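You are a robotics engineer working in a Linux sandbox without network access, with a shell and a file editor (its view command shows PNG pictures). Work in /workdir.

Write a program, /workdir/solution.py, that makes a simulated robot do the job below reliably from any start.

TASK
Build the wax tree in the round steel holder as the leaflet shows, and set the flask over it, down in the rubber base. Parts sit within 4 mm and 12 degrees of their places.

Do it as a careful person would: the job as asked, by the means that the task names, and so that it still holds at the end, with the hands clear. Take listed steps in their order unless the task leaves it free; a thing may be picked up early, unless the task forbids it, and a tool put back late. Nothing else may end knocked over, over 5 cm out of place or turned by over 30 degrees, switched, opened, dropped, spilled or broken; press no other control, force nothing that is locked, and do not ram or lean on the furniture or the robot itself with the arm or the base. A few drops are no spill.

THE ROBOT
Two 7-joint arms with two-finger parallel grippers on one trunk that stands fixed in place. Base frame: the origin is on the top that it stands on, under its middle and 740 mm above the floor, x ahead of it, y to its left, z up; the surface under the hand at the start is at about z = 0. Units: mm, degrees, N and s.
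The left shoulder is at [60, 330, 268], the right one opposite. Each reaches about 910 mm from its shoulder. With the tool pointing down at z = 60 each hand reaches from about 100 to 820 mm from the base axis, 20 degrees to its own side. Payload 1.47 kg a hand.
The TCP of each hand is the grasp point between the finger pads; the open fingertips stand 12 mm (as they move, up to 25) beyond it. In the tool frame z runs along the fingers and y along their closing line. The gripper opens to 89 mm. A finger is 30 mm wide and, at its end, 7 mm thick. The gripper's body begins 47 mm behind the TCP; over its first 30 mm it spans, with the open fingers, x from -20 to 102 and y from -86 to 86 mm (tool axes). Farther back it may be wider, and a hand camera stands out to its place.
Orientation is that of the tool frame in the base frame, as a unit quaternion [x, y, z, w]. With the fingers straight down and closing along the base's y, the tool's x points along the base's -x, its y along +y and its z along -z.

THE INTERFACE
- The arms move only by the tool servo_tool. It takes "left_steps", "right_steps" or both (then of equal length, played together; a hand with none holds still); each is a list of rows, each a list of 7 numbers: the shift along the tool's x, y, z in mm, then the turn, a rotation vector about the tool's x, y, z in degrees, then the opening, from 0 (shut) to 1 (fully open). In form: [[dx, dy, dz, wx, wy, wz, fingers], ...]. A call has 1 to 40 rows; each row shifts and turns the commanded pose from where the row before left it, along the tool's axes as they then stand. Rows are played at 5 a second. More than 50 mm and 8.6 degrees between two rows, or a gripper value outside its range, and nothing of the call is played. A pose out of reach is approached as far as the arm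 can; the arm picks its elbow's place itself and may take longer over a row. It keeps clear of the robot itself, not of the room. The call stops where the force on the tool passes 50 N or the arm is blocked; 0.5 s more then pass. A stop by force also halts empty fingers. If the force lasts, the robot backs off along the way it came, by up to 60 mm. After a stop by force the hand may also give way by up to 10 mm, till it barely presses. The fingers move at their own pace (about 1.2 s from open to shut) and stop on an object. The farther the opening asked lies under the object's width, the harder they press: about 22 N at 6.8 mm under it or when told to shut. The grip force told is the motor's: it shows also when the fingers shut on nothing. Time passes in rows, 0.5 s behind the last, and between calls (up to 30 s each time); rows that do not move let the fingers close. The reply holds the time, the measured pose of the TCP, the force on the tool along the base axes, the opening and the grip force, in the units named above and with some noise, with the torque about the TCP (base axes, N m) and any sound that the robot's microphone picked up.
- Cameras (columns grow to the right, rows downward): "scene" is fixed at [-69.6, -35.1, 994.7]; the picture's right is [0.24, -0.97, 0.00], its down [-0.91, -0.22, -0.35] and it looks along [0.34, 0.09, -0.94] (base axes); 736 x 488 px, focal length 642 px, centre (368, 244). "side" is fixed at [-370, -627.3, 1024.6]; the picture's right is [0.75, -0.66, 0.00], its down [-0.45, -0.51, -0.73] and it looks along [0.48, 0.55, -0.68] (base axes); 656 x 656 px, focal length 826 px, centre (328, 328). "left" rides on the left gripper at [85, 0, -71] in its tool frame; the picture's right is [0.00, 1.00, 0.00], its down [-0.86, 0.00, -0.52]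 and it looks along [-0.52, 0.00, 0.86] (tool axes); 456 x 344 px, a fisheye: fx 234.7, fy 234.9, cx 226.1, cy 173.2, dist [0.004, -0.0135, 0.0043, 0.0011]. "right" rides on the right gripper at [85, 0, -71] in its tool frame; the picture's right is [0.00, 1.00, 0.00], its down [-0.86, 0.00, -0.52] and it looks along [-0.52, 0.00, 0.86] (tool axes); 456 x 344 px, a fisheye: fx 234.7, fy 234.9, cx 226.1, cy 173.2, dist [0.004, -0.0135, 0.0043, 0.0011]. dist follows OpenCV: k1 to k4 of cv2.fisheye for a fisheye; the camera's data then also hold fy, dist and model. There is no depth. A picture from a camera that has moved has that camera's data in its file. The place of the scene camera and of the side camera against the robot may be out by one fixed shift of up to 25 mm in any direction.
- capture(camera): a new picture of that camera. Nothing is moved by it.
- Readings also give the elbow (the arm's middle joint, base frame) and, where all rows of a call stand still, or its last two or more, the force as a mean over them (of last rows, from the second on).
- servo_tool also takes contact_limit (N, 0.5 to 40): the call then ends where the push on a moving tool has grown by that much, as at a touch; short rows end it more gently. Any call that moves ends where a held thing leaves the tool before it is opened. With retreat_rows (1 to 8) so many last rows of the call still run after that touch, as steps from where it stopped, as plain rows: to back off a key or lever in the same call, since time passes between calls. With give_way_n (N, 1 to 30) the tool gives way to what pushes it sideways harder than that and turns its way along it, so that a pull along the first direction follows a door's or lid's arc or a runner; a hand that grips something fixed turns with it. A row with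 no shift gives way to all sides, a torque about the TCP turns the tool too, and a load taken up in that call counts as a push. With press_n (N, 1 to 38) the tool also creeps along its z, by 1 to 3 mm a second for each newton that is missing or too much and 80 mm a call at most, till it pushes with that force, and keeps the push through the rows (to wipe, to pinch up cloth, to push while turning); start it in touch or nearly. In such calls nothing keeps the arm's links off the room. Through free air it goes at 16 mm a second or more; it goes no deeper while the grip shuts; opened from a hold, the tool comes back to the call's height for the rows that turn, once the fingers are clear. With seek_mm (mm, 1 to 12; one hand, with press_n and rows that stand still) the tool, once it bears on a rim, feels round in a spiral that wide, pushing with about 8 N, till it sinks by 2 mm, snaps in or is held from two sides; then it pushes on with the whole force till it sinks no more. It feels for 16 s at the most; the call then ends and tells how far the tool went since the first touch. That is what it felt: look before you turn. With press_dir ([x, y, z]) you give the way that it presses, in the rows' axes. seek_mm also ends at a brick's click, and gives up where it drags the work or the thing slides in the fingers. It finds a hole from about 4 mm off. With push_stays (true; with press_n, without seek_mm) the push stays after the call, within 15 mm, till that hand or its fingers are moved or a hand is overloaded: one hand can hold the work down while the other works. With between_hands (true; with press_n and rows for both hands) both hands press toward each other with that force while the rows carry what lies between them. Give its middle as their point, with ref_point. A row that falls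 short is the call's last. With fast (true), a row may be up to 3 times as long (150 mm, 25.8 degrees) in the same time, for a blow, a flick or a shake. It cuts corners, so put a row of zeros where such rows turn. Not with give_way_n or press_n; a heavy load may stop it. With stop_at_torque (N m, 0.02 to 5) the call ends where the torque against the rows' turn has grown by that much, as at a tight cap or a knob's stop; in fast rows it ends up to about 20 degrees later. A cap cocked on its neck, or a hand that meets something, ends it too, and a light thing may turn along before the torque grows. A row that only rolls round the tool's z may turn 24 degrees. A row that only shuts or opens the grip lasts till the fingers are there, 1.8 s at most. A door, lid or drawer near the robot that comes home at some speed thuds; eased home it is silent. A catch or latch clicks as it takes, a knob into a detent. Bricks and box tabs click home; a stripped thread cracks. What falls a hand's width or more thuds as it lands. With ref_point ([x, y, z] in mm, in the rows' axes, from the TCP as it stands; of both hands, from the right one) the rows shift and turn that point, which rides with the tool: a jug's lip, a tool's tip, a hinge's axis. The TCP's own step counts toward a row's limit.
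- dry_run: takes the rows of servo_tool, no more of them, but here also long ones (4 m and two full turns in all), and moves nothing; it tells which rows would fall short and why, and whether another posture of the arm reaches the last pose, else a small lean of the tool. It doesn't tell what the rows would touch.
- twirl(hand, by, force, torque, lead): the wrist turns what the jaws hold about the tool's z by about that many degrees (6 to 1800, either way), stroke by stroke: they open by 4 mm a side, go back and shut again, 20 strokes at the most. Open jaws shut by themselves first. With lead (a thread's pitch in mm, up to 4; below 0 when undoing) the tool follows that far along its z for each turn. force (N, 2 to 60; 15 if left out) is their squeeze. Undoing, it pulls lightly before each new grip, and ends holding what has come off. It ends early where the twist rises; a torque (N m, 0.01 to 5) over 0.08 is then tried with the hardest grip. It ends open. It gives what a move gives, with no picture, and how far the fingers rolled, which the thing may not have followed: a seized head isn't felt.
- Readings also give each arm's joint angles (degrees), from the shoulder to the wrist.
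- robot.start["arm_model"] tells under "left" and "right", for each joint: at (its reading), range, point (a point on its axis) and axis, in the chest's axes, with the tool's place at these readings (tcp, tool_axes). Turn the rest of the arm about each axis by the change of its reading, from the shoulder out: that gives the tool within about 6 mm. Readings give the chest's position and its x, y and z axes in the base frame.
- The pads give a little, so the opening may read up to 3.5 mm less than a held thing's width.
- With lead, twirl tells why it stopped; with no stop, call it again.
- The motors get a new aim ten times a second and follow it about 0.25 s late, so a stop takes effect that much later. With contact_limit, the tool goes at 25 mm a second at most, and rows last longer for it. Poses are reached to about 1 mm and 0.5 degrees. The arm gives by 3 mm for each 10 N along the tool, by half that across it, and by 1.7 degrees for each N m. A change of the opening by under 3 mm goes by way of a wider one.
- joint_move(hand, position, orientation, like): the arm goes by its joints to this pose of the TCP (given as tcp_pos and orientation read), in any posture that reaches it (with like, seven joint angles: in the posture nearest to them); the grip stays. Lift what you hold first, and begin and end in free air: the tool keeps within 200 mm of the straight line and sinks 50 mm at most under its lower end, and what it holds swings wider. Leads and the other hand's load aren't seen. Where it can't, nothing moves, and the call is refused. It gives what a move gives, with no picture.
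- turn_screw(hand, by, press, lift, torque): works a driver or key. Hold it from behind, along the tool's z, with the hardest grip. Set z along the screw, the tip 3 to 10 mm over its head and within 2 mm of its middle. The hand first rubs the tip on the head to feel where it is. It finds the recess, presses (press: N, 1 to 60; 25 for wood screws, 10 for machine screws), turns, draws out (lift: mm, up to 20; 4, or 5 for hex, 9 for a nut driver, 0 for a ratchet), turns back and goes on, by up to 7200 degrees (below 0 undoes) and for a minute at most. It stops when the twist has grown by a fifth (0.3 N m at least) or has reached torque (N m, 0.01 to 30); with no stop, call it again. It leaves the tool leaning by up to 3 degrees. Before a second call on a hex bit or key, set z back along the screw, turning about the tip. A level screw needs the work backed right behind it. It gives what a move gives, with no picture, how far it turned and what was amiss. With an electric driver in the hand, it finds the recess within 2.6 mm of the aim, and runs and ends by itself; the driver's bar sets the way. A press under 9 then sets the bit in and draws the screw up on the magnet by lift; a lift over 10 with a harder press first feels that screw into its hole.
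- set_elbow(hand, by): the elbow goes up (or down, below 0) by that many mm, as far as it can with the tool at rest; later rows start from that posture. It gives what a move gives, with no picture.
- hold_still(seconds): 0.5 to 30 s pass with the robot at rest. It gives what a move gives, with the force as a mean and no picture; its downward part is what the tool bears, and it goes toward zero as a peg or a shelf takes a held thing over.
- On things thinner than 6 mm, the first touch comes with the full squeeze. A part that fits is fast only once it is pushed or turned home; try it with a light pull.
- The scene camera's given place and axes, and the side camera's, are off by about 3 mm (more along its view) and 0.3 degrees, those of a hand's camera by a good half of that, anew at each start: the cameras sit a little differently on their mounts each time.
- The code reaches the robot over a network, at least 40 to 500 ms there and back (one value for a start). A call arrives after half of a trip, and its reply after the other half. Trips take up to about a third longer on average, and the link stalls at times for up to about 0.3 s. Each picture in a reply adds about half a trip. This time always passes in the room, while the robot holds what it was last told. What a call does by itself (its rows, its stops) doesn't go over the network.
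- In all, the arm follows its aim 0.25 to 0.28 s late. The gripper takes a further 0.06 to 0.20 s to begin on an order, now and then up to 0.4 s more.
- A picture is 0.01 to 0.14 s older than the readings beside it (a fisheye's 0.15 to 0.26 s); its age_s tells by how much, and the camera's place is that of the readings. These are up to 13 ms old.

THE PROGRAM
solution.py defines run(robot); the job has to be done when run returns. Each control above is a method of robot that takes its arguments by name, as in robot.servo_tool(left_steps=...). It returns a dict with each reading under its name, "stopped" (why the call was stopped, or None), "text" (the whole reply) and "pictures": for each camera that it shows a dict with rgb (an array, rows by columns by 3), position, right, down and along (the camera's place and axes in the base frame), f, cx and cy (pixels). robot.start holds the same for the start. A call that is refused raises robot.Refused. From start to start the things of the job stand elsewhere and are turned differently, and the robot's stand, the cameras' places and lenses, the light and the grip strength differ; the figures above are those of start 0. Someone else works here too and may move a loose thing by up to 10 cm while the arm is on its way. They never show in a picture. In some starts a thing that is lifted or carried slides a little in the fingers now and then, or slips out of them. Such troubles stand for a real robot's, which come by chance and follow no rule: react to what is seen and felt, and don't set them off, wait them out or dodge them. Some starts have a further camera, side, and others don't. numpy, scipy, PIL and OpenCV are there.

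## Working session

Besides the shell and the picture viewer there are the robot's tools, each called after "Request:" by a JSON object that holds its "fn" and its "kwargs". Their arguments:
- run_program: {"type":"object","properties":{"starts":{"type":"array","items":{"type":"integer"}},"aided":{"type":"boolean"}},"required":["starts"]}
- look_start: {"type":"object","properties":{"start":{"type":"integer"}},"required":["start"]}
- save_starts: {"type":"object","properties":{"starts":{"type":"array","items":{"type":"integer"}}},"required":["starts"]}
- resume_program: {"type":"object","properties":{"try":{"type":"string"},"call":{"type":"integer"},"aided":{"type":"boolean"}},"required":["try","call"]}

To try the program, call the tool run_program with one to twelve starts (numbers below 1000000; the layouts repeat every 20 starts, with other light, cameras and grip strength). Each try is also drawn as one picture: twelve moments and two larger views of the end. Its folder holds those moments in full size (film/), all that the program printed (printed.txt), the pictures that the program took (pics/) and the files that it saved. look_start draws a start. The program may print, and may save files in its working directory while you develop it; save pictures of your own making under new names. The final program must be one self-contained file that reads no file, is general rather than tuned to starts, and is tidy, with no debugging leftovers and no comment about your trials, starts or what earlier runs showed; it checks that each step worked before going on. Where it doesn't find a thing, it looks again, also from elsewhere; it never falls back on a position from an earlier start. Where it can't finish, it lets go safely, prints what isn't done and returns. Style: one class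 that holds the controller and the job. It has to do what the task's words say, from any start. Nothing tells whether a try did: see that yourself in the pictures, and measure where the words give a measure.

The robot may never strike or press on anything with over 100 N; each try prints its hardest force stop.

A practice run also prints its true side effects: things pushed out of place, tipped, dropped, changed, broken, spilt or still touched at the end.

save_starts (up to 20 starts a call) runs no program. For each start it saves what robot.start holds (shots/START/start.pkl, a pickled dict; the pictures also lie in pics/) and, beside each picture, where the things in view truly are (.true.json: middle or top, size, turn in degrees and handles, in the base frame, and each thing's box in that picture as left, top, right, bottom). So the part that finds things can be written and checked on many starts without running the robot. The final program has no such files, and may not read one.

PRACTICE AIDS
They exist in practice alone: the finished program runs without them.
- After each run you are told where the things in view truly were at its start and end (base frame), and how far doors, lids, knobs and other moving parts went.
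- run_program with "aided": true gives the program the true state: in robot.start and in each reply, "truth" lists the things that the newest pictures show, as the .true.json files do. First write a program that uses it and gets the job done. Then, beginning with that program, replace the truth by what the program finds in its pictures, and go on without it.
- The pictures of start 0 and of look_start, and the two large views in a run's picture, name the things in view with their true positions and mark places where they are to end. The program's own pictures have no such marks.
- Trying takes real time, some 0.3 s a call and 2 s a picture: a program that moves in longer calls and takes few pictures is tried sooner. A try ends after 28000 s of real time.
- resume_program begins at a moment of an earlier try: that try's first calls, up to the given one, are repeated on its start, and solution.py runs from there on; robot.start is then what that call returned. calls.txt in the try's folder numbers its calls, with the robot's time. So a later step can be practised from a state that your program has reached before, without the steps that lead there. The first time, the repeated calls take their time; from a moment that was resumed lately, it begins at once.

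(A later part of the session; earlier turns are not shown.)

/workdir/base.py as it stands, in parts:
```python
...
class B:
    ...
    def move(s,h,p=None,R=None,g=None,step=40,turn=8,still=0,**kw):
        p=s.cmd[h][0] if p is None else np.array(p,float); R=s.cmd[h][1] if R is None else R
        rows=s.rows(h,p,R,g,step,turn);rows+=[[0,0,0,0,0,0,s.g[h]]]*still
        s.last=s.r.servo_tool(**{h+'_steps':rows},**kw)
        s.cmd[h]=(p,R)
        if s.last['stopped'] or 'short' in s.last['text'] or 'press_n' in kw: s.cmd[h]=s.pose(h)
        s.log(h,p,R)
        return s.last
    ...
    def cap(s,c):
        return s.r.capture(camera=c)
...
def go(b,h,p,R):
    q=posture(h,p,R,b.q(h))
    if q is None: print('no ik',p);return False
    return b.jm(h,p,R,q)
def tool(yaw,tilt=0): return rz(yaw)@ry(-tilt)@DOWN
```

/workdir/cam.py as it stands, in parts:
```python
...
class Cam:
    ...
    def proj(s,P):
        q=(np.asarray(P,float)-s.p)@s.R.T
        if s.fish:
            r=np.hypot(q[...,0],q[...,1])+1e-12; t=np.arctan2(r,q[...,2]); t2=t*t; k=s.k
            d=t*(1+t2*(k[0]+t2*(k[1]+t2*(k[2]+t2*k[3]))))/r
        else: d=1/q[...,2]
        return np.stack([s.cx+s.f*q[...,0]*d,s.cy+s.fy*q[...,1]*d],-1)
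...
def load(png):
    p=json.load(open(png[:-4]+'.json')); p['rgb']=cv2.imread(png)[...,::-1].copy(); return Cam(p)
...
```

```bash
cd /workdir; d=$(ls -d runs/* | tail -1); head -n 100 $d/printed.txt | cut -c1-420 | grep -v '^left_\|^right_'
```

```text
JM l 5.6 [300. 250. 330.] e [-0.2  0.5  0.2] [-0.2 -0.2 -0.1] F [0.3, 0.1, 0.0] w 88.5 0.0 q [ -2 -46  13 137   9  89  97] el [-117  309  507] 
JM r 8.6 [ 170. -170.  150.] e [-0.3  0.2 -0.5] [-0.1  0.1 -0.2] F [-0.2, 0.0, -0.4] w 89.2 0.1 q [ 55 -60   0 173   0  67 -35] el [ -68 -515  461] 
 r 9.6 [ 200. -170.  150.] e [ 0.6 -0.3 -0.4] [-0.   0.3 -0. ] F [0.0, -0.5, 0.3] w 89.2 0.1 q [ 52 -53  -3 170  -3  63 -39] el [ -64 -489  486] 
 r 10.6 [ 200. -170.  150.] e [ 0.2 -0.4 -0.6] [-0.1  0.1 -0. ] F [-0.2, -0.2, 0.0] w 89.2 0.0 q [ 52 -53  -3 171  -3  63 -39] el [ -63 -491  487] 
 r 12.6 [ 200. -170.  150.] e [ 0.2 -0.4 -0.6] [-0.1  0.1 -0. ] F [-0.2, -0.1, 0.1] w 89.2 0.1 q [ 52 -53  -3 171  -3  63 -39] el [ -63 -491  487] 
 r 13.6 [ 200. -140.  150.] e [-1.7 -0.7  0.6] [-0.2  0.1  0.1] F [0.9, 0.1, -0.4] w 89.2 0.1 q [ 54 -46   0 167   0  59 -36] el [ -42 -470  510] 
 r 14.6 [ 200. -140.  150.] e [-1.6 -0.9  0.6] [-0.1  0.1 -0. ] F [-0.2, -0.8, -0.5] w 89.2 0.0 q [ 54 -46   0 167   0  59 -36] el [ -40 -471  511] 
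 r 16.5 [ 200. -140.  150.] e [-1.6 -0.9  0.6] [-0.1  0.1 -0. ] F [0.6, 0.2, 0.5] w 89.2 0.1 q [ 54 -46   0 167   0  59 -36] el [ -40 -471  511] 
 r 17.5 [ 200. -140.  120.] e [-1.4 -1.5  0.7] [-0.1  0.1 -0. ] F [-0.2, -0.4, 0.2] w 89.2 0.0 q [ 54 -42   0 171   0  52 -36] el [ -34 -456  523] 
 r 18.6 [ 200. -140.  120.] e [-1.5 -1.5  0.6] [-0.1  0.1 -0. ] F [1.2, 0.1, 0.5] w 89.2 0.0 q [ 54 -42   0 171   0  52 -36] el [ -30 -459  520] 
 r 20.6 [ 200. -140.  120.] e [-1.5 -1.5  0.6] [-0.1  0.1 -0. ] F [0.0, -0.7, -0.3] w 89.2 0.1 q [ 54 -42   0 171   0  52 -36] el [ -30 -459  520] 
 r 21.7 [ 200.5 -140.   120. ] e [-1.3 -1.4  0.4] [-0.1  0.1 -0. ] F [0.4, 0.4, -0.7] w 89.2 0.0 q [ 54 -42   0 171   0  51 -36] el [ -34 -457  521] 
 r 22.8 [ 200.5 -140.   120. ] e [-1.4 -1.4  0.4] [-0.1  0.1 -0. ] F [0.0, -0.3, -0.1] w 89.2 0.1 q [ 54 -42   0 171   0  51 -36] el [ -34 -457  521] 
 r 24.8 [ 200.5 -140.   120. ] e [-1.4 -1.4  0.4] [-0.1  0.1 -0. ] F [1.0, 0.0, 0.0] w 89.2 0.0 q [ 54 -42   0 171   0  51 -36] el [ -34 -457  521] 
 r 25.8 [ 200.5 -139.5  120. ] e [-0.7 -0.7 -0.6] [-0.1  0.1 -0. ] F [0.4, 0.0, 0.0] w 89.2 0.1 q [ 54 -41   0 170   0  51 -36] el [ -28 -454  526] 
 r 26.9 [ 200.5 -139.5  120. ] e [-0.6 -0.7 -0.5] [-0.1  0.1 -0. ] F [-0.5, 0.0, 0.1] w 89.2 0.0 q [ 54 -41   0 170   0  51 -36] el [ -28 -454  526] 
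 r 28.9 [ 200.5 -139.5  120. ] e [-0.6 -0.7 -0.5] [-0.1  0.1 -0. ] F [0.1, 0.2, -0.1] w 89.2 0.0 q [ 54 -41   0 170   0  51 -36] el [ -28 -454  526] 
 r 29.9 [ 199.5 -139.5  120. ] e [-0.6 -0.9 -0.6] [-0.1  0.1 -0. ] F [0.0, 0.0, 0.6] w 89.2 0.2 q [ 54 -42   0 171   0  51 -36] el [ -31 -454  523] 
 r 30.9 [ 199.5 -139.5  120. ] e [-0.5 -0.9 -0.6] [-0.1  0.1 -0. ] F [0.0, -0.3, 0.4] w 89.2 0.0 q [ 54 -42   0 171   0  51 -36] el [ -31 -454  523] 
 r 32.9 [ 199.5 -139.5  120. ] e [-0.5 -0.9 -0.6] [-0.1  0.1 -0. ] F [0.5, -0.3, -0.5] w 89.2 0.1 q [ 54 -42   0 171   0  51 -36] el [ -31 -454  523] 
 r 33.9 [ 199.5 -140.5  120. ] e [-0.4 -0.7 -0.5] [-0.   0.2  0.2] F [0.7, 0.7, 0.4] w 89.2 0.0 q [ 54 -42   0 171   0  51 -36] el [ -31 -454  523] 
 r 35.0 [ 199.5 -140.5  120. ] e [-0.5 -0.8 -0.6] [-0.1  0.1 -0. ] F [0.0, 0.4, 0.9] w 89.2 0.1 q [ 54 -42   0 171   0  51 -36] el [ -31 -454  523] 
 r 37.0 [ 199.5 -140.5  120. ] e [-0.5 -0.8 -0.6] [-0.1  0.1 -0. ] F [0.6, -0.9, 0.3] w 89.2 0.1 q [ 54 -42   0 171   0  51 -36] el [ -31 -454  523] 
 r 39.4 [ 170. -170.   35.] e [ 0.6  0.9 -0.8] [-0.1  0.2 -0. ] F [-0.9, 1.1, 0.1] w 89.2 0.0 q [100 -56 -71 178 -69  57   7] el [ 149 -554  444] 
 r 41.2 [ 170. -170.   35.] e [ 0.8  0.7 -0.6] [-0.1  0.1 -0. ] F [0.0, 0.0, -0.5] w 89.2 0.0 q [ 99 -56 -70 178 -69  57   7] el [ 149 -556  446] 
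 r 44.8 [ 170. -170.    5.] e [0.  0.5 7.2] [-0.1  0.1 -0. ] F [-0.6, -0.1, 0.7] w 89.2 0.0 q [104 -49 -79 178 -77  50  11] el [ 163 -526  465] ["stopped in row 14 (right hand): the force on the tool changed by as much as was asked; the commanded pose now lies on the row's line, as far along as the tool got"]
 r 46.4 [ 170.  -169.5   12.2] e [0. 0. 0.] [0. 0. 0.] F [0.2, 0.1, 0.5] w 89.2 0.0 q [104 -49 -79 178 -77  50  11] el [ 163 -526  465] 
 r 47.4 [ 170. -170.   35.] e [-0.1  0.9  0.7] [ 0.1 -0.1  0.2] F [0.0, -0.6, -0.6] w 89.2 0.0 q [ 98 -56 -69 178 -68  56   7] el [ 145 -554  448] 
 r 49.6 [ 170. -170.   35.] e [-0.1  0.9  0.6] [0.  0.  0.2] F [0.7, -0.5, 0.4] w 66.6 0.2 q [ 99 -56 -69 178 -68  56   7] el [ 145 -554  448] 
 r 52.2 [ 170. -170.    5.] e [-0.5 -0.3 14.7] [0.  0.  0.2] F [0.1, 0.9, 0.0] w 66.6 0.5 q [101 -50 -75 178 -73  51   9] el [ 148 -534  465] ["stopped in row 9 (right hand): the force on the tool changed by as much as was asked; the commanded pose now lies on the row's line, as far along as the tool got"]
 r 53.8 [ 169.5 -170.3   19.7] e [0. 0. 0.] [-0.  -0.  -0.2] F [0.1, 0.1, 0.6] w 66.6 0.1 q [101 -50 -75 178 -73  51   9] el [ 148 -534  465] 
 r 54.8 [ 170. -170.   35.] e [ 1.  -0.6  0. ] [ 0.1  0.1 -0. ] F [-0.4, -0.4, -0.4] w 66.6 0.0 q [ 98 -55 -69 179 -68  56   6] el [ 142 -553  452] 
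 r 57.2 [ 170. -170.   35.] e [ 1.  -0.5  0.2] [ 0.1  0.1 -0.2] F [0.6, 0.3, -0.5] w 44.6 0.0 q [ 98 -55 -69 178 -68  56   6] el [ 137 -551  451] 
 r 59.5 [ 170. -170.    5.] e [ 1.1  0.3 18.6] [ 0.1  0.1 -0.2] F [-1.1, 0.1, 1.0] w 44.6 0.1 q [100 -51 -73 178 -72  51   8] el [ 150 -534  463] ["stopped in row 8 (right hand): the force on the tool changed by as much as was asked; the commanded pose now lies on the row's line, as far along as the tool got"]
 r 61.1 [ 171.1 -169.7   23.6] e [0. 0. 0.] [0. 0. 0.] F [0.6, -0.5, 0.2] w 44.6 0.3 q [100 -51 -73 178 -72  51   8] el [ 150 -534  463] 
 r 62.1 [ 170. -170.   35.] e [-0.5  0.1  0.3] [ 0.  -0.   0.2] F [0.3, -1.2, -0.5] w 44.6 0.0 q [ 98 -55 -68 179 -67  55   6] el [ 136 -548  453] 
 r 64.3 [ 170. -170.   35.] e [-0.4  0.2  0.6] [0. 0. 0.] F [-0.6, 0.5, -0.2] w 22.0 0.0 q [ 98 -55 -68 179 -67  55   6] el [ 140 -548  453] 
 r 66.5 [ 170. -170.    5.] e [-0.6 -0.4 20.3] [0. 0. 0.] F [0.5, -0.5, 0.0] w 22.0 0.0 q [ 99 -51 -72 179 -70  52   7] el [ 146 -537  462] ["stopped in row 7 (right hand): the force on the tool changed by as much as was asked; the commanded pose now lies on the row's line, as far along as the tool got"]
 r 68.1 [ 169.4 -170.4   25.3] e [-1.2 -0.3  0.1] [0. 0. 0.] F [1.1, -0.5, 0.3] w 22.0 0.1 q [ 99 -51 -72 179 -70  52   7] el [ 143 -540  465] 
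 r 69.1 [ 170. -170.   35.] e [-0.6 -0.4  0.4] [ 0.1 -0.1 -0. ] F [-0.9, 0.6, -0.4] w 22.0 0.1 q [ 97 -54 -68 179 -67  55   6] el [ 132 -551  454] 
 r 71.3 [ 170. -170.   35.] e [-0.6 -0.5  0. ] [0. 0. 0.] F [0.1, 0.0, 0.0] w 7.8 0.1 q [ 97 -54 -68 179 -67  55   6] el [ 137 -550  457] 
 r 73.4 [ 170. -170.    5.] e [ 0.  -0.3 20.4] [0. 0. 0.] F [-0.2, 0.4, 0.2] w 7.8 0.1 q [ 99 -50 -71 178 -70  51   7] el [ 143 -533  466] ["stopped in row 6 (right hand): the force on the tool changed by as much as was asked; the commanded pose now lies on the row's line, as far along as the tool got"]
 r 75.1 [ 170.  -170.3   25.4] e [-0.1  0.   0. ] [0. 0. 0.] F [-0.5, 0.9, 0.0] w 7.8 0.1 q [ 99 -50 -71 178 -70  51   7] el [ 143 -533  466] 
 r 76.1 [ 170. -170.   35.] e [-0.5  0.6  0.2] [ 0.1 -0.1 -0. ] F [0.6, 0.2, 0.5] w 7.8 0.0 q [ 97 -54 -68 179 -67  54   6] el [ 132 -547  458] 
 r 78.1 [ 170. -170.   35.] e [-0.4  0.6  0.1] [0. 0. 0.] F [-0.5, -1.0, -0.1] w 0.0 17.7 q [ 97 -54 -68 179 -67  54   6] el [ 137 -547  460] 
 r 80.4 [ 170. -170.    5.] e [-0.6  0.4 19.5] [0. 0. 0.] F [-0.6, 0.6, 0.3] w 0.0 18.4 q [ 99 -50 -71 178 -70  50   7] el [ 145 -532  473] ["stopped in row 7 (right hand): the force on the tool changed by as much as was asked; the commanded pose now lies on the row's line, as far along as the tool got"]
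 r 82.0 [ 169.4 -169.6   24.5] e [-0.1 -0.1  0. ] [0. 0. 0.] F [0.1, 0.7, 0.5] w 0.0 17.9 q [ 99 -50 -71 179 -70  50   7] el [ 145 -532  473] 
 r 83.0 [ 170. -170.   35.] e [0.9 0.2 0.4] [ 0.1 -0.1  0.1] F [1.1, 0.8, 0.0] w 0.0 17.9 q [ 97 -53 -67 179 -66  54   5] el [ 133 -546  456] 
time_s: 83.0
right joints allow a turn about the tool's z of: [110.0, -180.0]
chest position: [-0.0, 0.2, 268.0]
chest axes: [[1.0, 0.0, 0.0], [0.0, 1.0, 0.0], [0.0, 0.0, 1.0]]
 r 84.6 [ 170. -170.  150.] e [ 0.   0.4 -0.5] [ 0.1 -0.2 -0. ] F [0.4, -0.3, 0.0] w 72.8 0.3 q [ 98 -74 -41 170 -40  82   1] el [ 132 -594  385] 
{'stopped': None, 'text': 'every row is in reach', 'every row is in reach': '', 'pictures': {}}
{'stopped': None, 'text': 'every row is in reach', 'every row is in reach': '', 'pictures': {}}
{'stopped': None, 'text': 'right hand would fall short: row 10, 11, 12, 13, 14, 15, 16, 17, 18, 19, 20 (row 10: the arm would meet the other arm; short by 19.0 mm and 0.0 degrees; no clear posture reaches the last pose from here)', 'right hand would fall short': 'row 10, 11, 12, 13, 14, 15, 16, 17, 18, 19, 20 (row 10: the arm would meet the other arm; short by 19.0 mm and 0.0 degrees; no clear posture reaches the las
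real 74.48353958129883
JM r 87.8 [ 404.  -335.8   93.6] e [-0.2  0.   0.1] [0.1 0.1 0.1] F [-1.4, -0.1, -0.3] w 88.5 0.1 q [ 64 -24 -67 151 -33  44 -66] el [  58 -440  545] 
JM r 89.3 [ 404.  -335.8   43.6] e [-0.2  0.2 -0.1] [-0.2 -0.  -0.3] F [0.2, 0.0, -0.6] w 88.5 0.0 q [ 62  -3 -64 155  -6  27 -86] el [ 104 -345  563] 
 r 90.9 [ 404.  -335.8   93.6] e [-0.5 -0.6 -0.1] [ 0.   0.  -0.2] F [0.4, -0.4, 1.0] w 88.5 0.1 q [ 52 -18 -56 152 -23  40 -74] el [  58 -407  556] 
JM r 92.2 [ 404.  -287.8   88. ] e [0.4 0.2 0.3] [-0.1  0.1 -0.2] F [0.0, 0.1, 0.2] w 88.5 0.1 q [ 52 -13 -46 152 -15  38 -72] el [  71 -377  564] 
JM r 93.6 [ 404.  -287.8   38. ] e [-0.1  0.2 -0.6] [-0.1 -0.1 -0. ] F [-0.5, 0.0, -0.3] w 88.5 0.0 q [ 69   0 -62 154   1  25 -84] el [ 116 -321  560] 
 r 95.2 [ 404.  -287.8   88. ] e [-0.2 -0.2  0.3] [ 0.  -0.3 -0. ] F [0.0, 0.7, 0.1] w 88.5 0.0 q [ 64 -17 -59 152 -24  39 -65] el [  74 -402  554] 
JM r 96.7 [ 404.  -242.9   92.3] e [0.7 0.  0.3] [-0.1  0.  -0.3] F [-1.1, 1.0, 0.8] w 88.5 0.1 q [ 59  -3 -36 144 -26  50 -47] el [ 100 -320  563] 
JM r 97.9 [ 404.  -242.9   42.3] e [ 0.5 -0.2 -0.4] [-0.1  0.  -0.3] F [0.1, -0.2, -0.5] w 88.5 0.0 q [ 58   7 -35 146 -23  39 -48] el [ 128 -281  555] 
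 r 99.6 [ 404.  -242.9   92.3] e [-1.9  0.   0.9] [ 0.1 -0.  -0.2] F [-0.2, 0.1, -0.2] w 88.5 0.0 q [ 58  -4 -35 144 -27  50 -47] el [  98 -325  562] 
JM r 102.0 [ 355. -260.   88.] e [0.1 0.6 0.6] [ 0.   0.  -0.1] F [0.1, 0.4, -0.7] w 88.5 0.1 q [ 43 -21 -32 161 -18  38  27] el [  33 -394  559] 
JM r 103.3 [ 355. -260.   38.] e [-0.1  0.2 -0.3] [-0.1 -0.  -0.1] F [-0.2, 0.5, -0.3] w 88.5 0.1 q [ 47  -8 -36 163 -12  25  22] el [  83 -352  566] 
 r 105.0 [ 355. -260.   88.] e [ 0.5 -0.7  1.5] [ 0.  -0.2 -0.1] F [-0.8, 0.3, 0.0] w 88.5 0.0 q [ 42 -21 -32 161 -18  38  26] el [  33 -395  557] 
JM r 108.3 [ 273.  -381.8   92.6] e [-0.5 -0.3 -0.2] [ 0.1 -0.1  0.1] F [-0.2, -0.1, 0.3] w 88.5 0.0 q [ -2 -43 -16 176 -15  47 -94] el [-103 -338  516] 
JM r 109.7 [ 273.  -381.8   42.6] e [ 0.2  0.1 -0.2] [ 0.1  0.1 -0. ] F [-0.5, 0.3, -0.9] w 88.5 0.1 q [ -2 -28 -18 178 -17  30 -93] el [ -37 -343  551] 
 r 111.3 [ 273.  -381.8   92.6] e [-0.2  0.6 -0.1] [ 0.  -0.2  0.1] F [-0.2, -0.9, 0.2] w 88.5 0.1 q [ -2 -43 -16 176 -15  47 -93] el [-106 -339  518] 
JM r 112.6 [ 273.  -333.3   88. ] e [-0.3  0.3  0.3] [-0.2 -0.  -0. ] F [0.2, -0.5, -0.9] w 88.5 0.2 q [  0 -44  -1 177  -1  46 -90] el [-104 -329  514] 
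JM r 114.2 [ 273.  -333.3   38. ] e [-0.4 -0.  -0.3] [0.1 0.1 0.2] F [1.1, 0.9, -0.2] w 88.5 0.1 q [ 18 -30 -31 179 -30  31 -73] el [ -34 -389  545] 
 r 115.8 [ 273.  -333.3   88. ] e [ 0.4 -0.5  0.5] [ 0.1 -0.2 -0. ] F [0.1, 0.2, 0.1] w 88.5 0.1 q [ 18 -46 -27 176 -26  50 -74] el [-102 -410  505] 
JM r 117.5 [ 273.  -287.2   92.3] e [0.  0.9 0.3] [-0.1 -0.1  0. ] F [-0.3, 0.2, -0.3] w 88.5 0.1 q [ 27 -32   0 170 -22  54 -48] el [ -38 -380  547] 
JM r 118.8 [ 273.  -287.2   42.3] e [-0.2  0.3 -0. ] [-0.2  0.2 -0. ] F [-0.2, -0.3, 0.8] w 88.5 0.1 q [ 23 -19   2 172 -28  40 -42] el [  15 -351  563] 
 r 120.4 [ 273.  -287.2   92.3] e [ 0.2 -0.  -0.5] [ 0.  -0.1  0.1] F [0.5, -0.9, -0.3] w 88.5 0.0 q [ 26 -32   0 170 -22  53 -48] el [ -41 -380  542] 
JM r 124.4 [ 224.4 -306.    88. ] e [ 0.1  0.4 -0.3] [-0.1 -0.3 -0.1] F [-0.1, 0.6, -0.3] w 88.5 0.1 q [  88  -40  -56  164  136  -50 -109] el [  98 -498  512] 
JM r 125.7 [ 224.4 -306.    38. ] e [ 0.3 -0.2  0.1] [-0.2  0.1 -0.1] F [0.7, -0.1, -0.6] w 88.5 0.0 q [  96  -27  -69  166  131  -35 -107] el [ 120 -443  538] 
 r 127.4 [ 224.4 -306.    88. ] e [-0.1 -1.2  1.7] [-0.1 -0.1 -0.1] F [-0.1, -0.5, -0.4] w 88.5 0.2 q [  87  -40  -56  164  136  -50 -111] el [  93 -498  513] 
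JM r 131.1 [ 255.  -224.8  106.6] e [-0.1  0.1 -0.2] [0.2 0.  0.2] F [0.6, 0.6, 0.1] w 88.5 0.1 q [ 28 -44   1 174   1  50 -62] el [ -90 -407  516] 
JM r 132.4 [ 255.  -224.8   56.6] e [-0.2  0.   0.2] [0.1 0.1 0.2] F [-0.4, 0.3, 0.4] w 88.5 0.1 q [ 28 -32   1 178   1  34 -62] el [ -40 -382  547] 
 r 134.0 [ 255.  -224.8  106.6] e [1.1 0.2 0.1] [ 0.2 -0.1  0.2] F [0.5, 0.4, 0.2] w 88.5 0.0 q [ 28 -44   0 174   0  50 -62] el [ -85 -409  514] 
```

```bash
cd /workdir; cat > crops.py <<'E'
from cam import *
import glob,sys
def crop(c,P,mm=40,out=440,gam=.7):
    P=np.array(P,float);v=P-c.p;d=np.linalg.norm(v);v/=d
    r=np.cross(v,[0,0,1.]) if abs(v[2])<.97 else -c.R[0]
    r/=np.linalg.norm(r);dn=np.cross(v,r)
    g=(np.arange(out)-out/2+.5)*2*mm/out
    X=P+g[None,:,None]*r+g[:,None,None]*dn
    uv=c.proj(X).astype(np.float32)
    im=cv2.remap(c.rgb[...,::-1],uv[...,0],uv[...,1],cv2.INTER_CUBIC)
    im=np.clip((im/255.)**gam*255,0,255).astype(np.uint8)
    def pr(Q):
        Q=np.asarray(Q,float)-c.p;s=d/(Q@v);return np.stack([(Q@r)*s,(Q@dn)*s],-1)*out/2/mm+out/2-.5
    return np.ascontiguousarray(im),pr
def sheet(ims,n=4,name='v/l.png'):
    while len(ims)%n: ims.append(ims[0]*0)
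    cv2.imwrite(name,np.vstack([np.hstack(ims[i:i+n]) for i in range(0,len(ims),n)]))
def poly(im,pr,Q,col=(0,255,255),closed=True):
    cv2.polylines(im,[np.round(pr(Q)*16).astype(np.int32)],closed,col,1,cv2.LINE_AA,4)
def circ(c,r,n=48):
    a=np.linspace(0,2*np.pi,n,endpoint=False);return np.array(c,float)+r*np.stack([np.cos(a),np.sin(a),0*a],1)
E
python3 -c "
from crops import *
fs=sorted(glob.glob('runs/004_start0/pics/*_right.png'))[1:];print(len(fs))
C=[load(f) for f in fs]
T=[([404,-260,10],65),([273,-306,9],40),([255,-149,23],30),([214,-45,14],22),([320,-87,22],28),([302,71,4],28),([214,65,25],32)]
ims=[crop(c,*T[i//4])[0] for i,c in enumerate(C)]
sheet(ims[:16],4,'v/l.png');sheet(ims[16:],4,'v/l2.png')
"
```

```text
28
```

View /workdir/v/l.png

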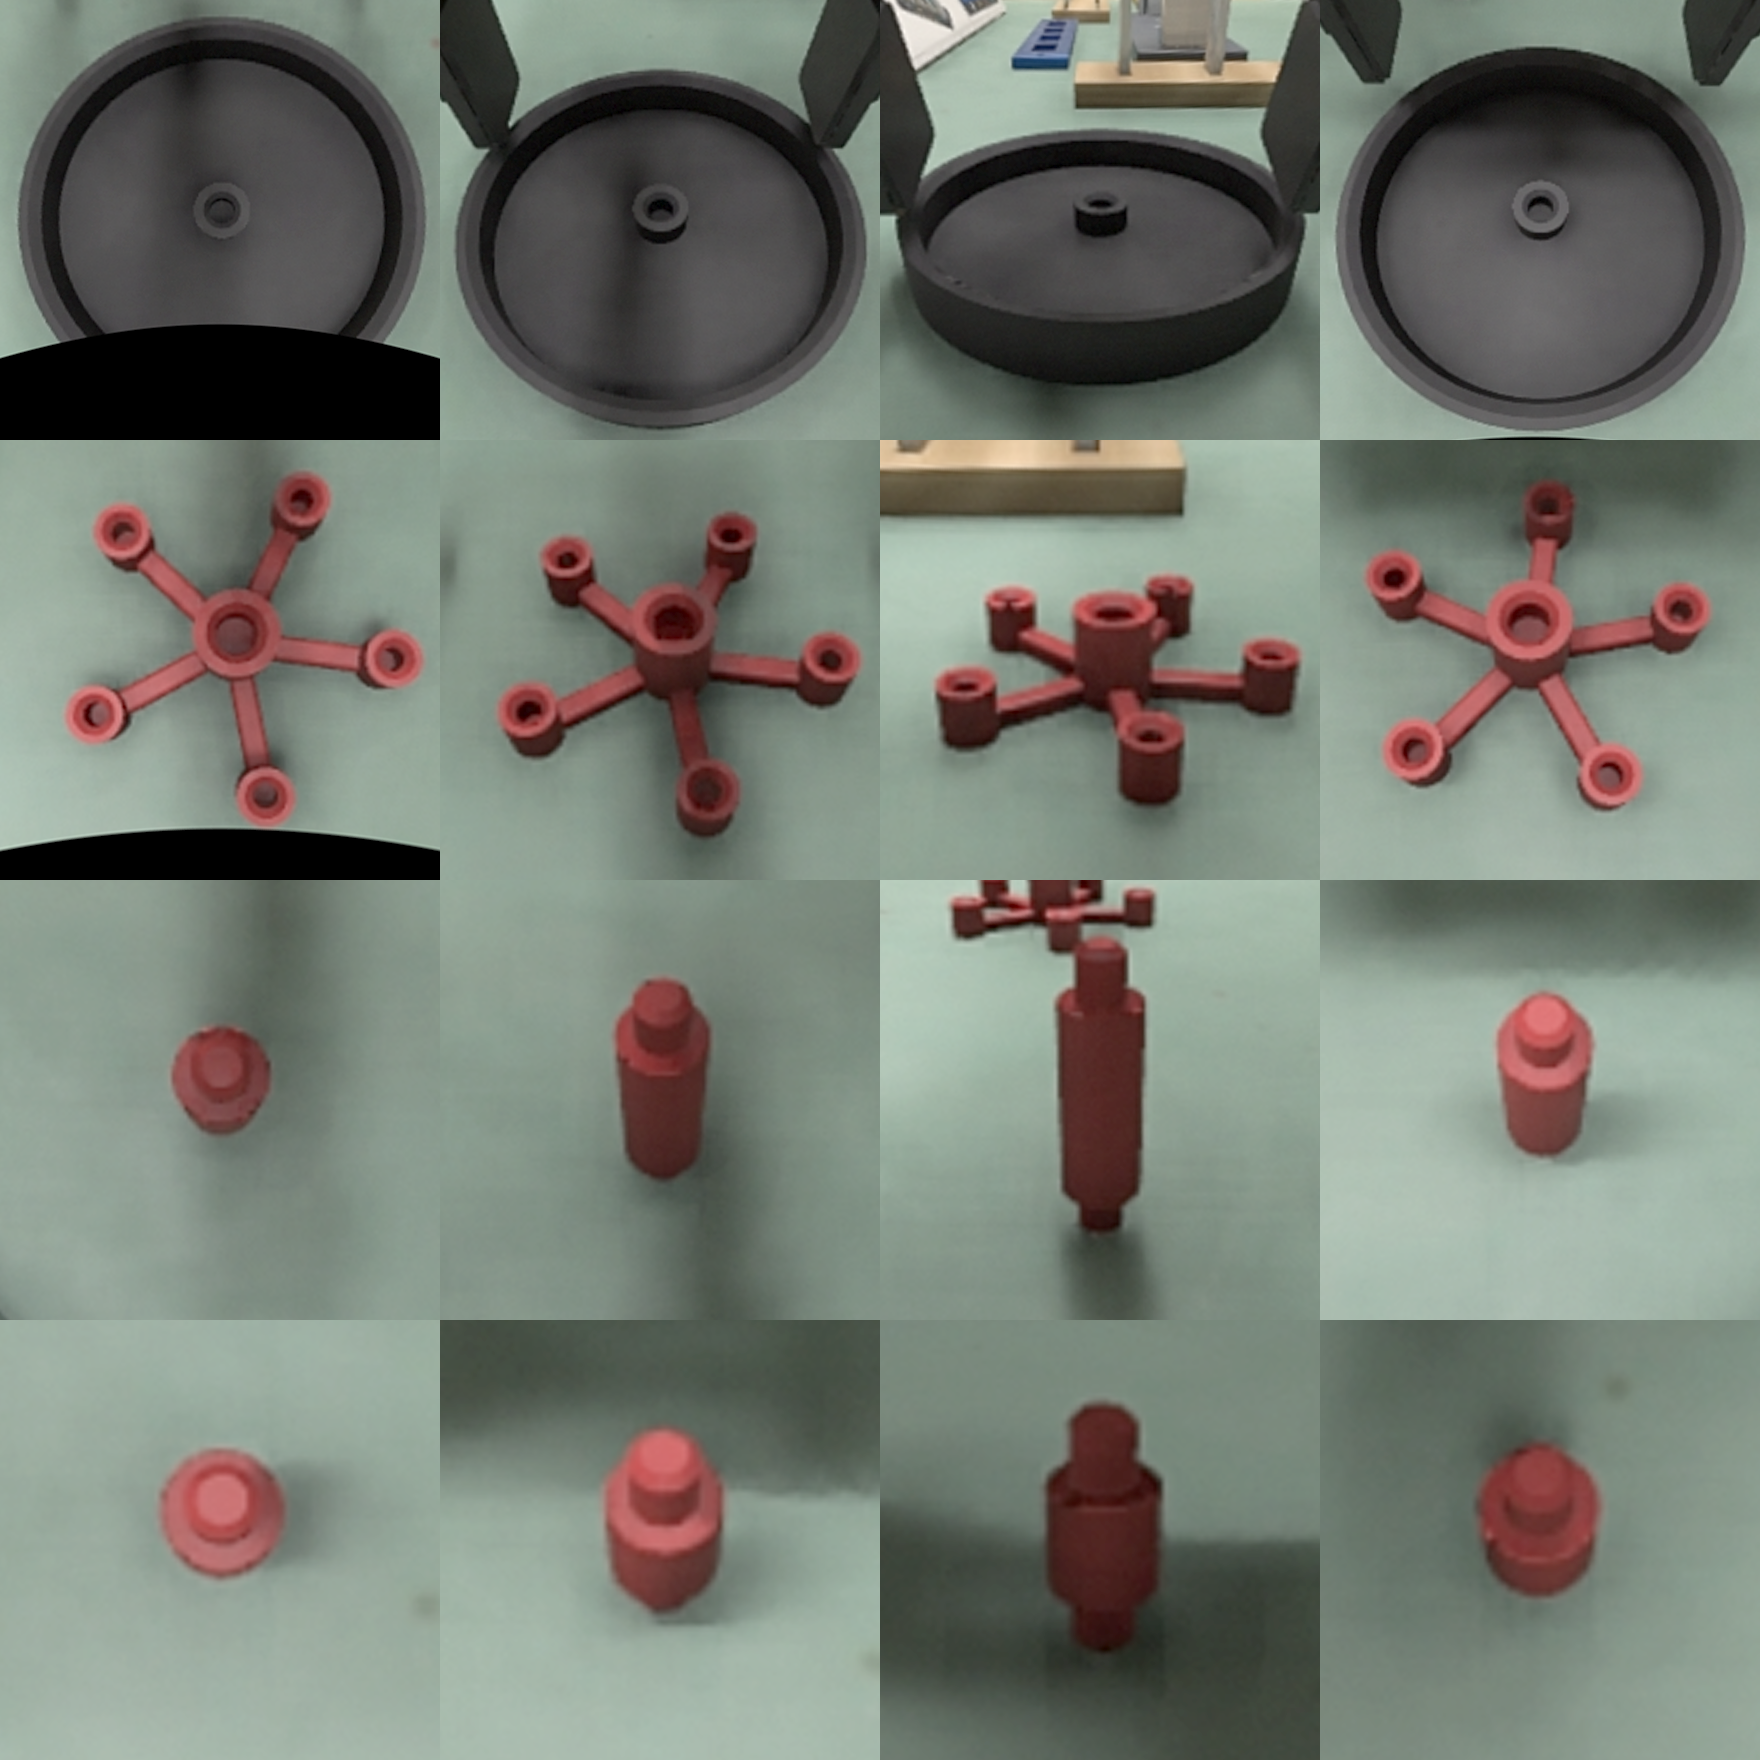

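View /workdir/v/l2.png

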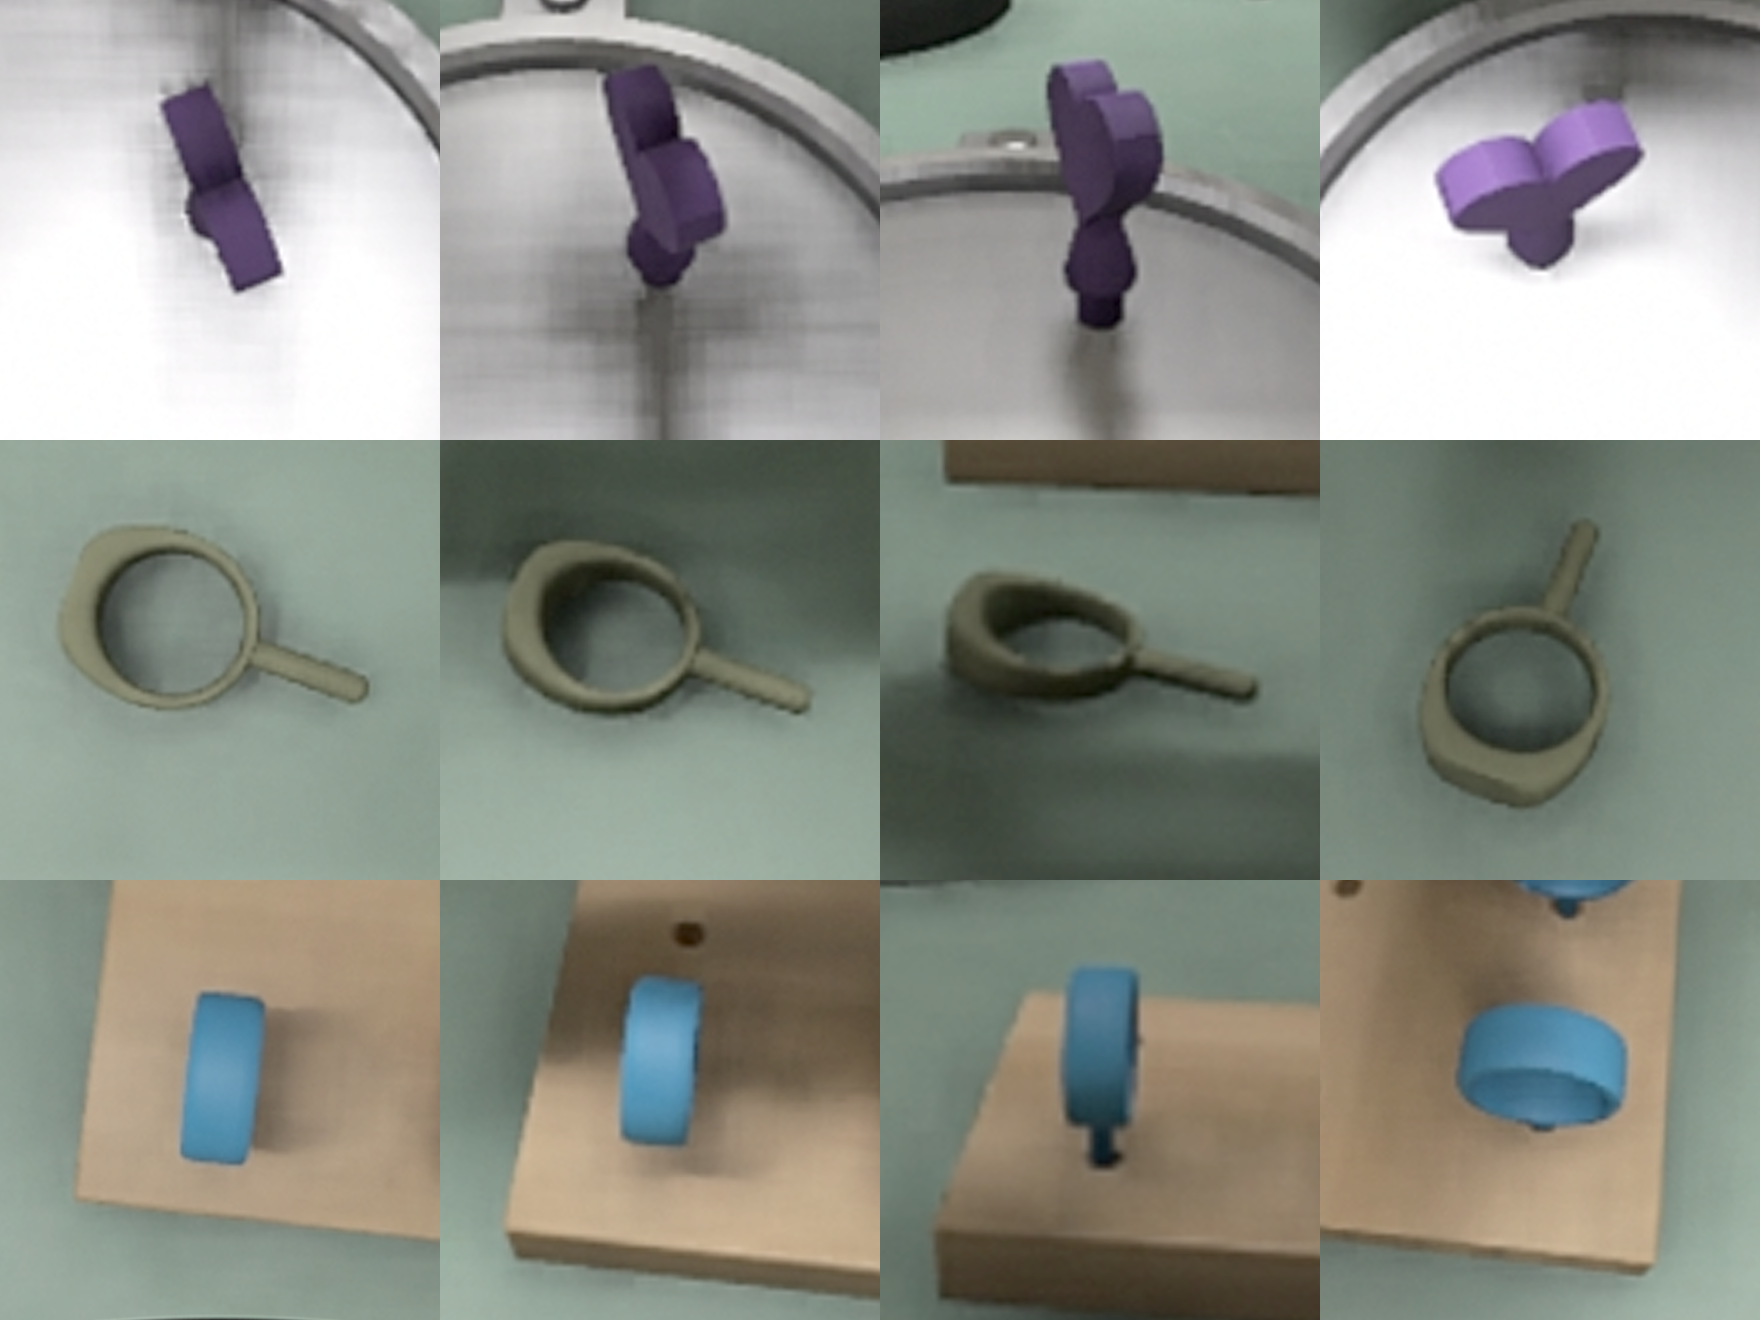

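```bash
cd /workdir; cat > ex.py <<'E'
def run(robot):
    b=B(robot);h='right';b.verbose=False
    go(b,'left',[300,300,380],tool(-90))
    def view(c,yaw,tilt,off,zt,dmin=105,h='right'):
        R=tool(yaw,tilt);cam=R@np.array([85,0,-71]);v=R@np.array([-np.sin(np.radians(off)),0,np.cos(np.radians(off))])
        tip=R@np.array([0,0,13.]);low=tip[2]-15*abs(np.sin(np.radians(tilt)))
        d=(zt-c[2]-low+cam[2])/-v[2]
        d=max(d,dmin)
        p=np.array(c)-v*d-cam
        if go(b,h,p,R): b.cap(h);print('view',c,yaw,tilt,off)
    for yaw,tilt,off in ((90,0,5),(90,20,35),(180,0,20),(-90,0,20),(-20,0,20)): view([342,-68,5],yaw,tilt,off,75,150)
    for yaw,tilt,off in ((90,0,0),(90,20,35),(180,0,20)): view([400,98,10],yaw,tilt,off,60,120)
    for yaw,tilt,off in ((90,0,0),(180,20,35),(180,0,10),(135,0,20)): view([203,130,12],yaw,tilt,off,65,130)
    go(b,h,[300,0,150],tool(90))
    for g in (.5,.3,.12,0,1):
        b.move(h,g=g,still=5);b.cap(h);print(b.last['right_gripper_width'])
    b.move(h,[330,100,230])
    for yaw,tilt,off in ((90,0,20),(90,20,30),(70,20,10)): view([450,303,100],yaw,tilt,off,200,170)
    go(b,h,[300,-150,250],tool(90))
    for yaw,tilt,off in ((90,0,10),(180,0,10),(-90,0,20)): view([450,303,140],yaw,tilt,off,200,130,'left')
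    for yaw,tilt,off in ((-90,0,5),(180,0,25),(-90,20,35),(-20,0,20)): view([302,71,4],yaw,tilt,off,60,105,'left')
    # each hand looks at the other one
    go(b,'left',[330,110,200],tool(0-20))
    go(b,h,[330,-90,230],tool(90,35));b.cap(h)
    go(b,'left',[330,110,200],tool(-90));b.cap(h)
    b.move('left',g=.12,still=6);b.cap(h)
    go(b,'left',[330,110,200],tool(180));b.cap(h);b.cap('side');b.cap('scene')
E
cat base.py ex.py > solution.py
```

```text
(no output)
```

Request:
{"fn": "run_program", "kwargs": {"starts": [0]}}

```text
start 0: the program ran to its end; ended at 116 s after 67 calls; force stops 0; side effects: none; picture: runs/005_start0/film.png
truly, at the start (base frame, mm): rubber sprue base middle [404.0, -260.0, 10.0], turned -164.0 degrees; short wax trunk middle [214.0, -45.0, 14.0], turned -148.0 degrees; wax runner middle [462.0, -31.0, 9.0], turned 81.0 degrees; green signet pattern middle [168.0, 325.0, 4.0], turned 110.0 degrees; green signet pattern middle [354.0, 339.0, 4.0], turned -20.0 degrees; green signet pattern middle [322.0, 253.0, 4.0], turned 27.0 degrees; green signet pattern middle [377.0, -53.0, 8.0], turned 16.0 degrees; green signet pattern middle [302.0, 71.0, 4.0], turned -19.0 degrees; long wax trunk middle [255.0, -149.0, 23.0], turned -2.0 degrees; wax runner middle [273.0, -306.0, 9.0], turned 119.0 degrees; blue band pattern middle [231.0, 224.0, 25.0], turned -6.0 degrees; blue band pattern middle [227.0, 185.0, 25.0], turned -6.0 degrees; blue band pattern middle [223.0, 145.0, 25.0], turned -6.0 degrees; blue band pattern middle [218.0, 105.0, 25.0], turned -6.0 degrees; blue band pattern middle [214.0, 65.0, 25.0], turned -6.0 degrees; purple heart pattern middle [320.0, -87.0, 22.0], turned 112.0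 degrees
truly, at the end (base frame, mm): rubber sprue base middle [404.0, -260.0, 10.0], turned -164.0 degrees; short wax trunk middle [214.0, -45.0, 14.0], turned -148.0 degrees; wax runner middle [462.0, -31.0, 9.0], turned 81.0 degrees; green signet pattern middle [168.0, 325.0, 4.0], turned 110.0 degrees; green signet pattern middle [354.0, 339.0, 4.0], turned -20.0 degrees; green signet pattern middle [322.0, 253.0, 4.0], turned 27.0 degrees; green signet pattern middle [377.0, -53.0, 8.0], turned 16.0 degrees; green signet pattern middle [302.0, 71.0, 4.0], turned -19.0 degrees; long wax trunk middle [255.0, -149.0, 23.0], turned -2.0 degrees; wax runner middle [273.0, -306.0, 9.0], turned 119.0 degrees; blue band pattern middle [231.0, 224.0, 25.0], turned -6.0 degrees; blue band pattern middle [227.0, 185.0, 25.0], turned -6.0 degrees; blue band pattern middle [223.0, 145.0, 25.0], turned -6.0 degrees; blue band pattern middle [218.0, 105.0, 25.0], turned -6.0 degrees; blue band pattern middle [214.0, 65.0, 25.0], turned -6.0 degrees; purple heart pattern middle [320.0, -87.0, 22.0], turned 112.0 degrees
view [342, -68, 5] 90 0 5
view [342, -68, 5] 90 20 35
view [342, -68, 5] 180 0 20
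view [342, -68, 5] -90 0 20
view [342, -68, 5] -20 0 20
view [400, 98, 10] 90 0 0
view [400, 98, 10] 90 20 35
view [400, 98, 10] 180 0 20
view [203, 130, 12] 90 0 0
view [203, 130, 12] 180 20 35
view [203, 130, 12] 180 0 10
view [203, 130, 12] 135 0 20
43.8
27.2
11.1
0.1
88.9
no ik [450.   321.03 213.  ]
view [450, 303, 100] 90 20 30
view [450, 303, 100] 70 20 10
view [450, 303, 140] 90 0 10
view [450, 303, 140] 180 0 10
view [450, 303, 140] -90 0 20
view [302, 71, 4] -90 0 5
view [302, 71, 4] 180 0 25
view [302, 71, 4] -90 20 35
view [302, 71, 4] -20 0 20
```

```bash
cd /workdir; d=$(ls -d runs/* | tail -1); python3 -c "
from crops import *
fs=[f for f in sorted(glob.glob('$d/pics/*.png')) if '000' not in f[-14:]];print([f[-13:] for f in fs])
ims=[cv2.imread(f) for f in fs if 'left' in f or 'right' in f]
ims=[np.clip((i/255.)**.7*255,0,255).astype(np.uint8)[::-1,::-1] for i in ims]
sheet(ims[:16],4,'v/l.png');sheet(ims[16:],4,'v/l2.png')
"
```

```text
['005_right.png', '007_right.png', '009_right.png', '012_right.png', '014_right.png', '017_right.png', '019_right.png', '021_right.png', '024_right.png', '026_right.png', '029_right.png', '031_right.png', '035_right.png', '037_right.png', '040_right.png', '042_right.png', '045_right.png', '048_right.png', '051_right.png', '/055_left.png', '/057_left.png', '/060_left.png', '/062_left.png', '/065_left.png', '/067_left.png', '/070_left.png', '073_right.png', '076_right.png', '078_right.png', '081_right.png', '/082_side.png', '083_scene.png']
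```

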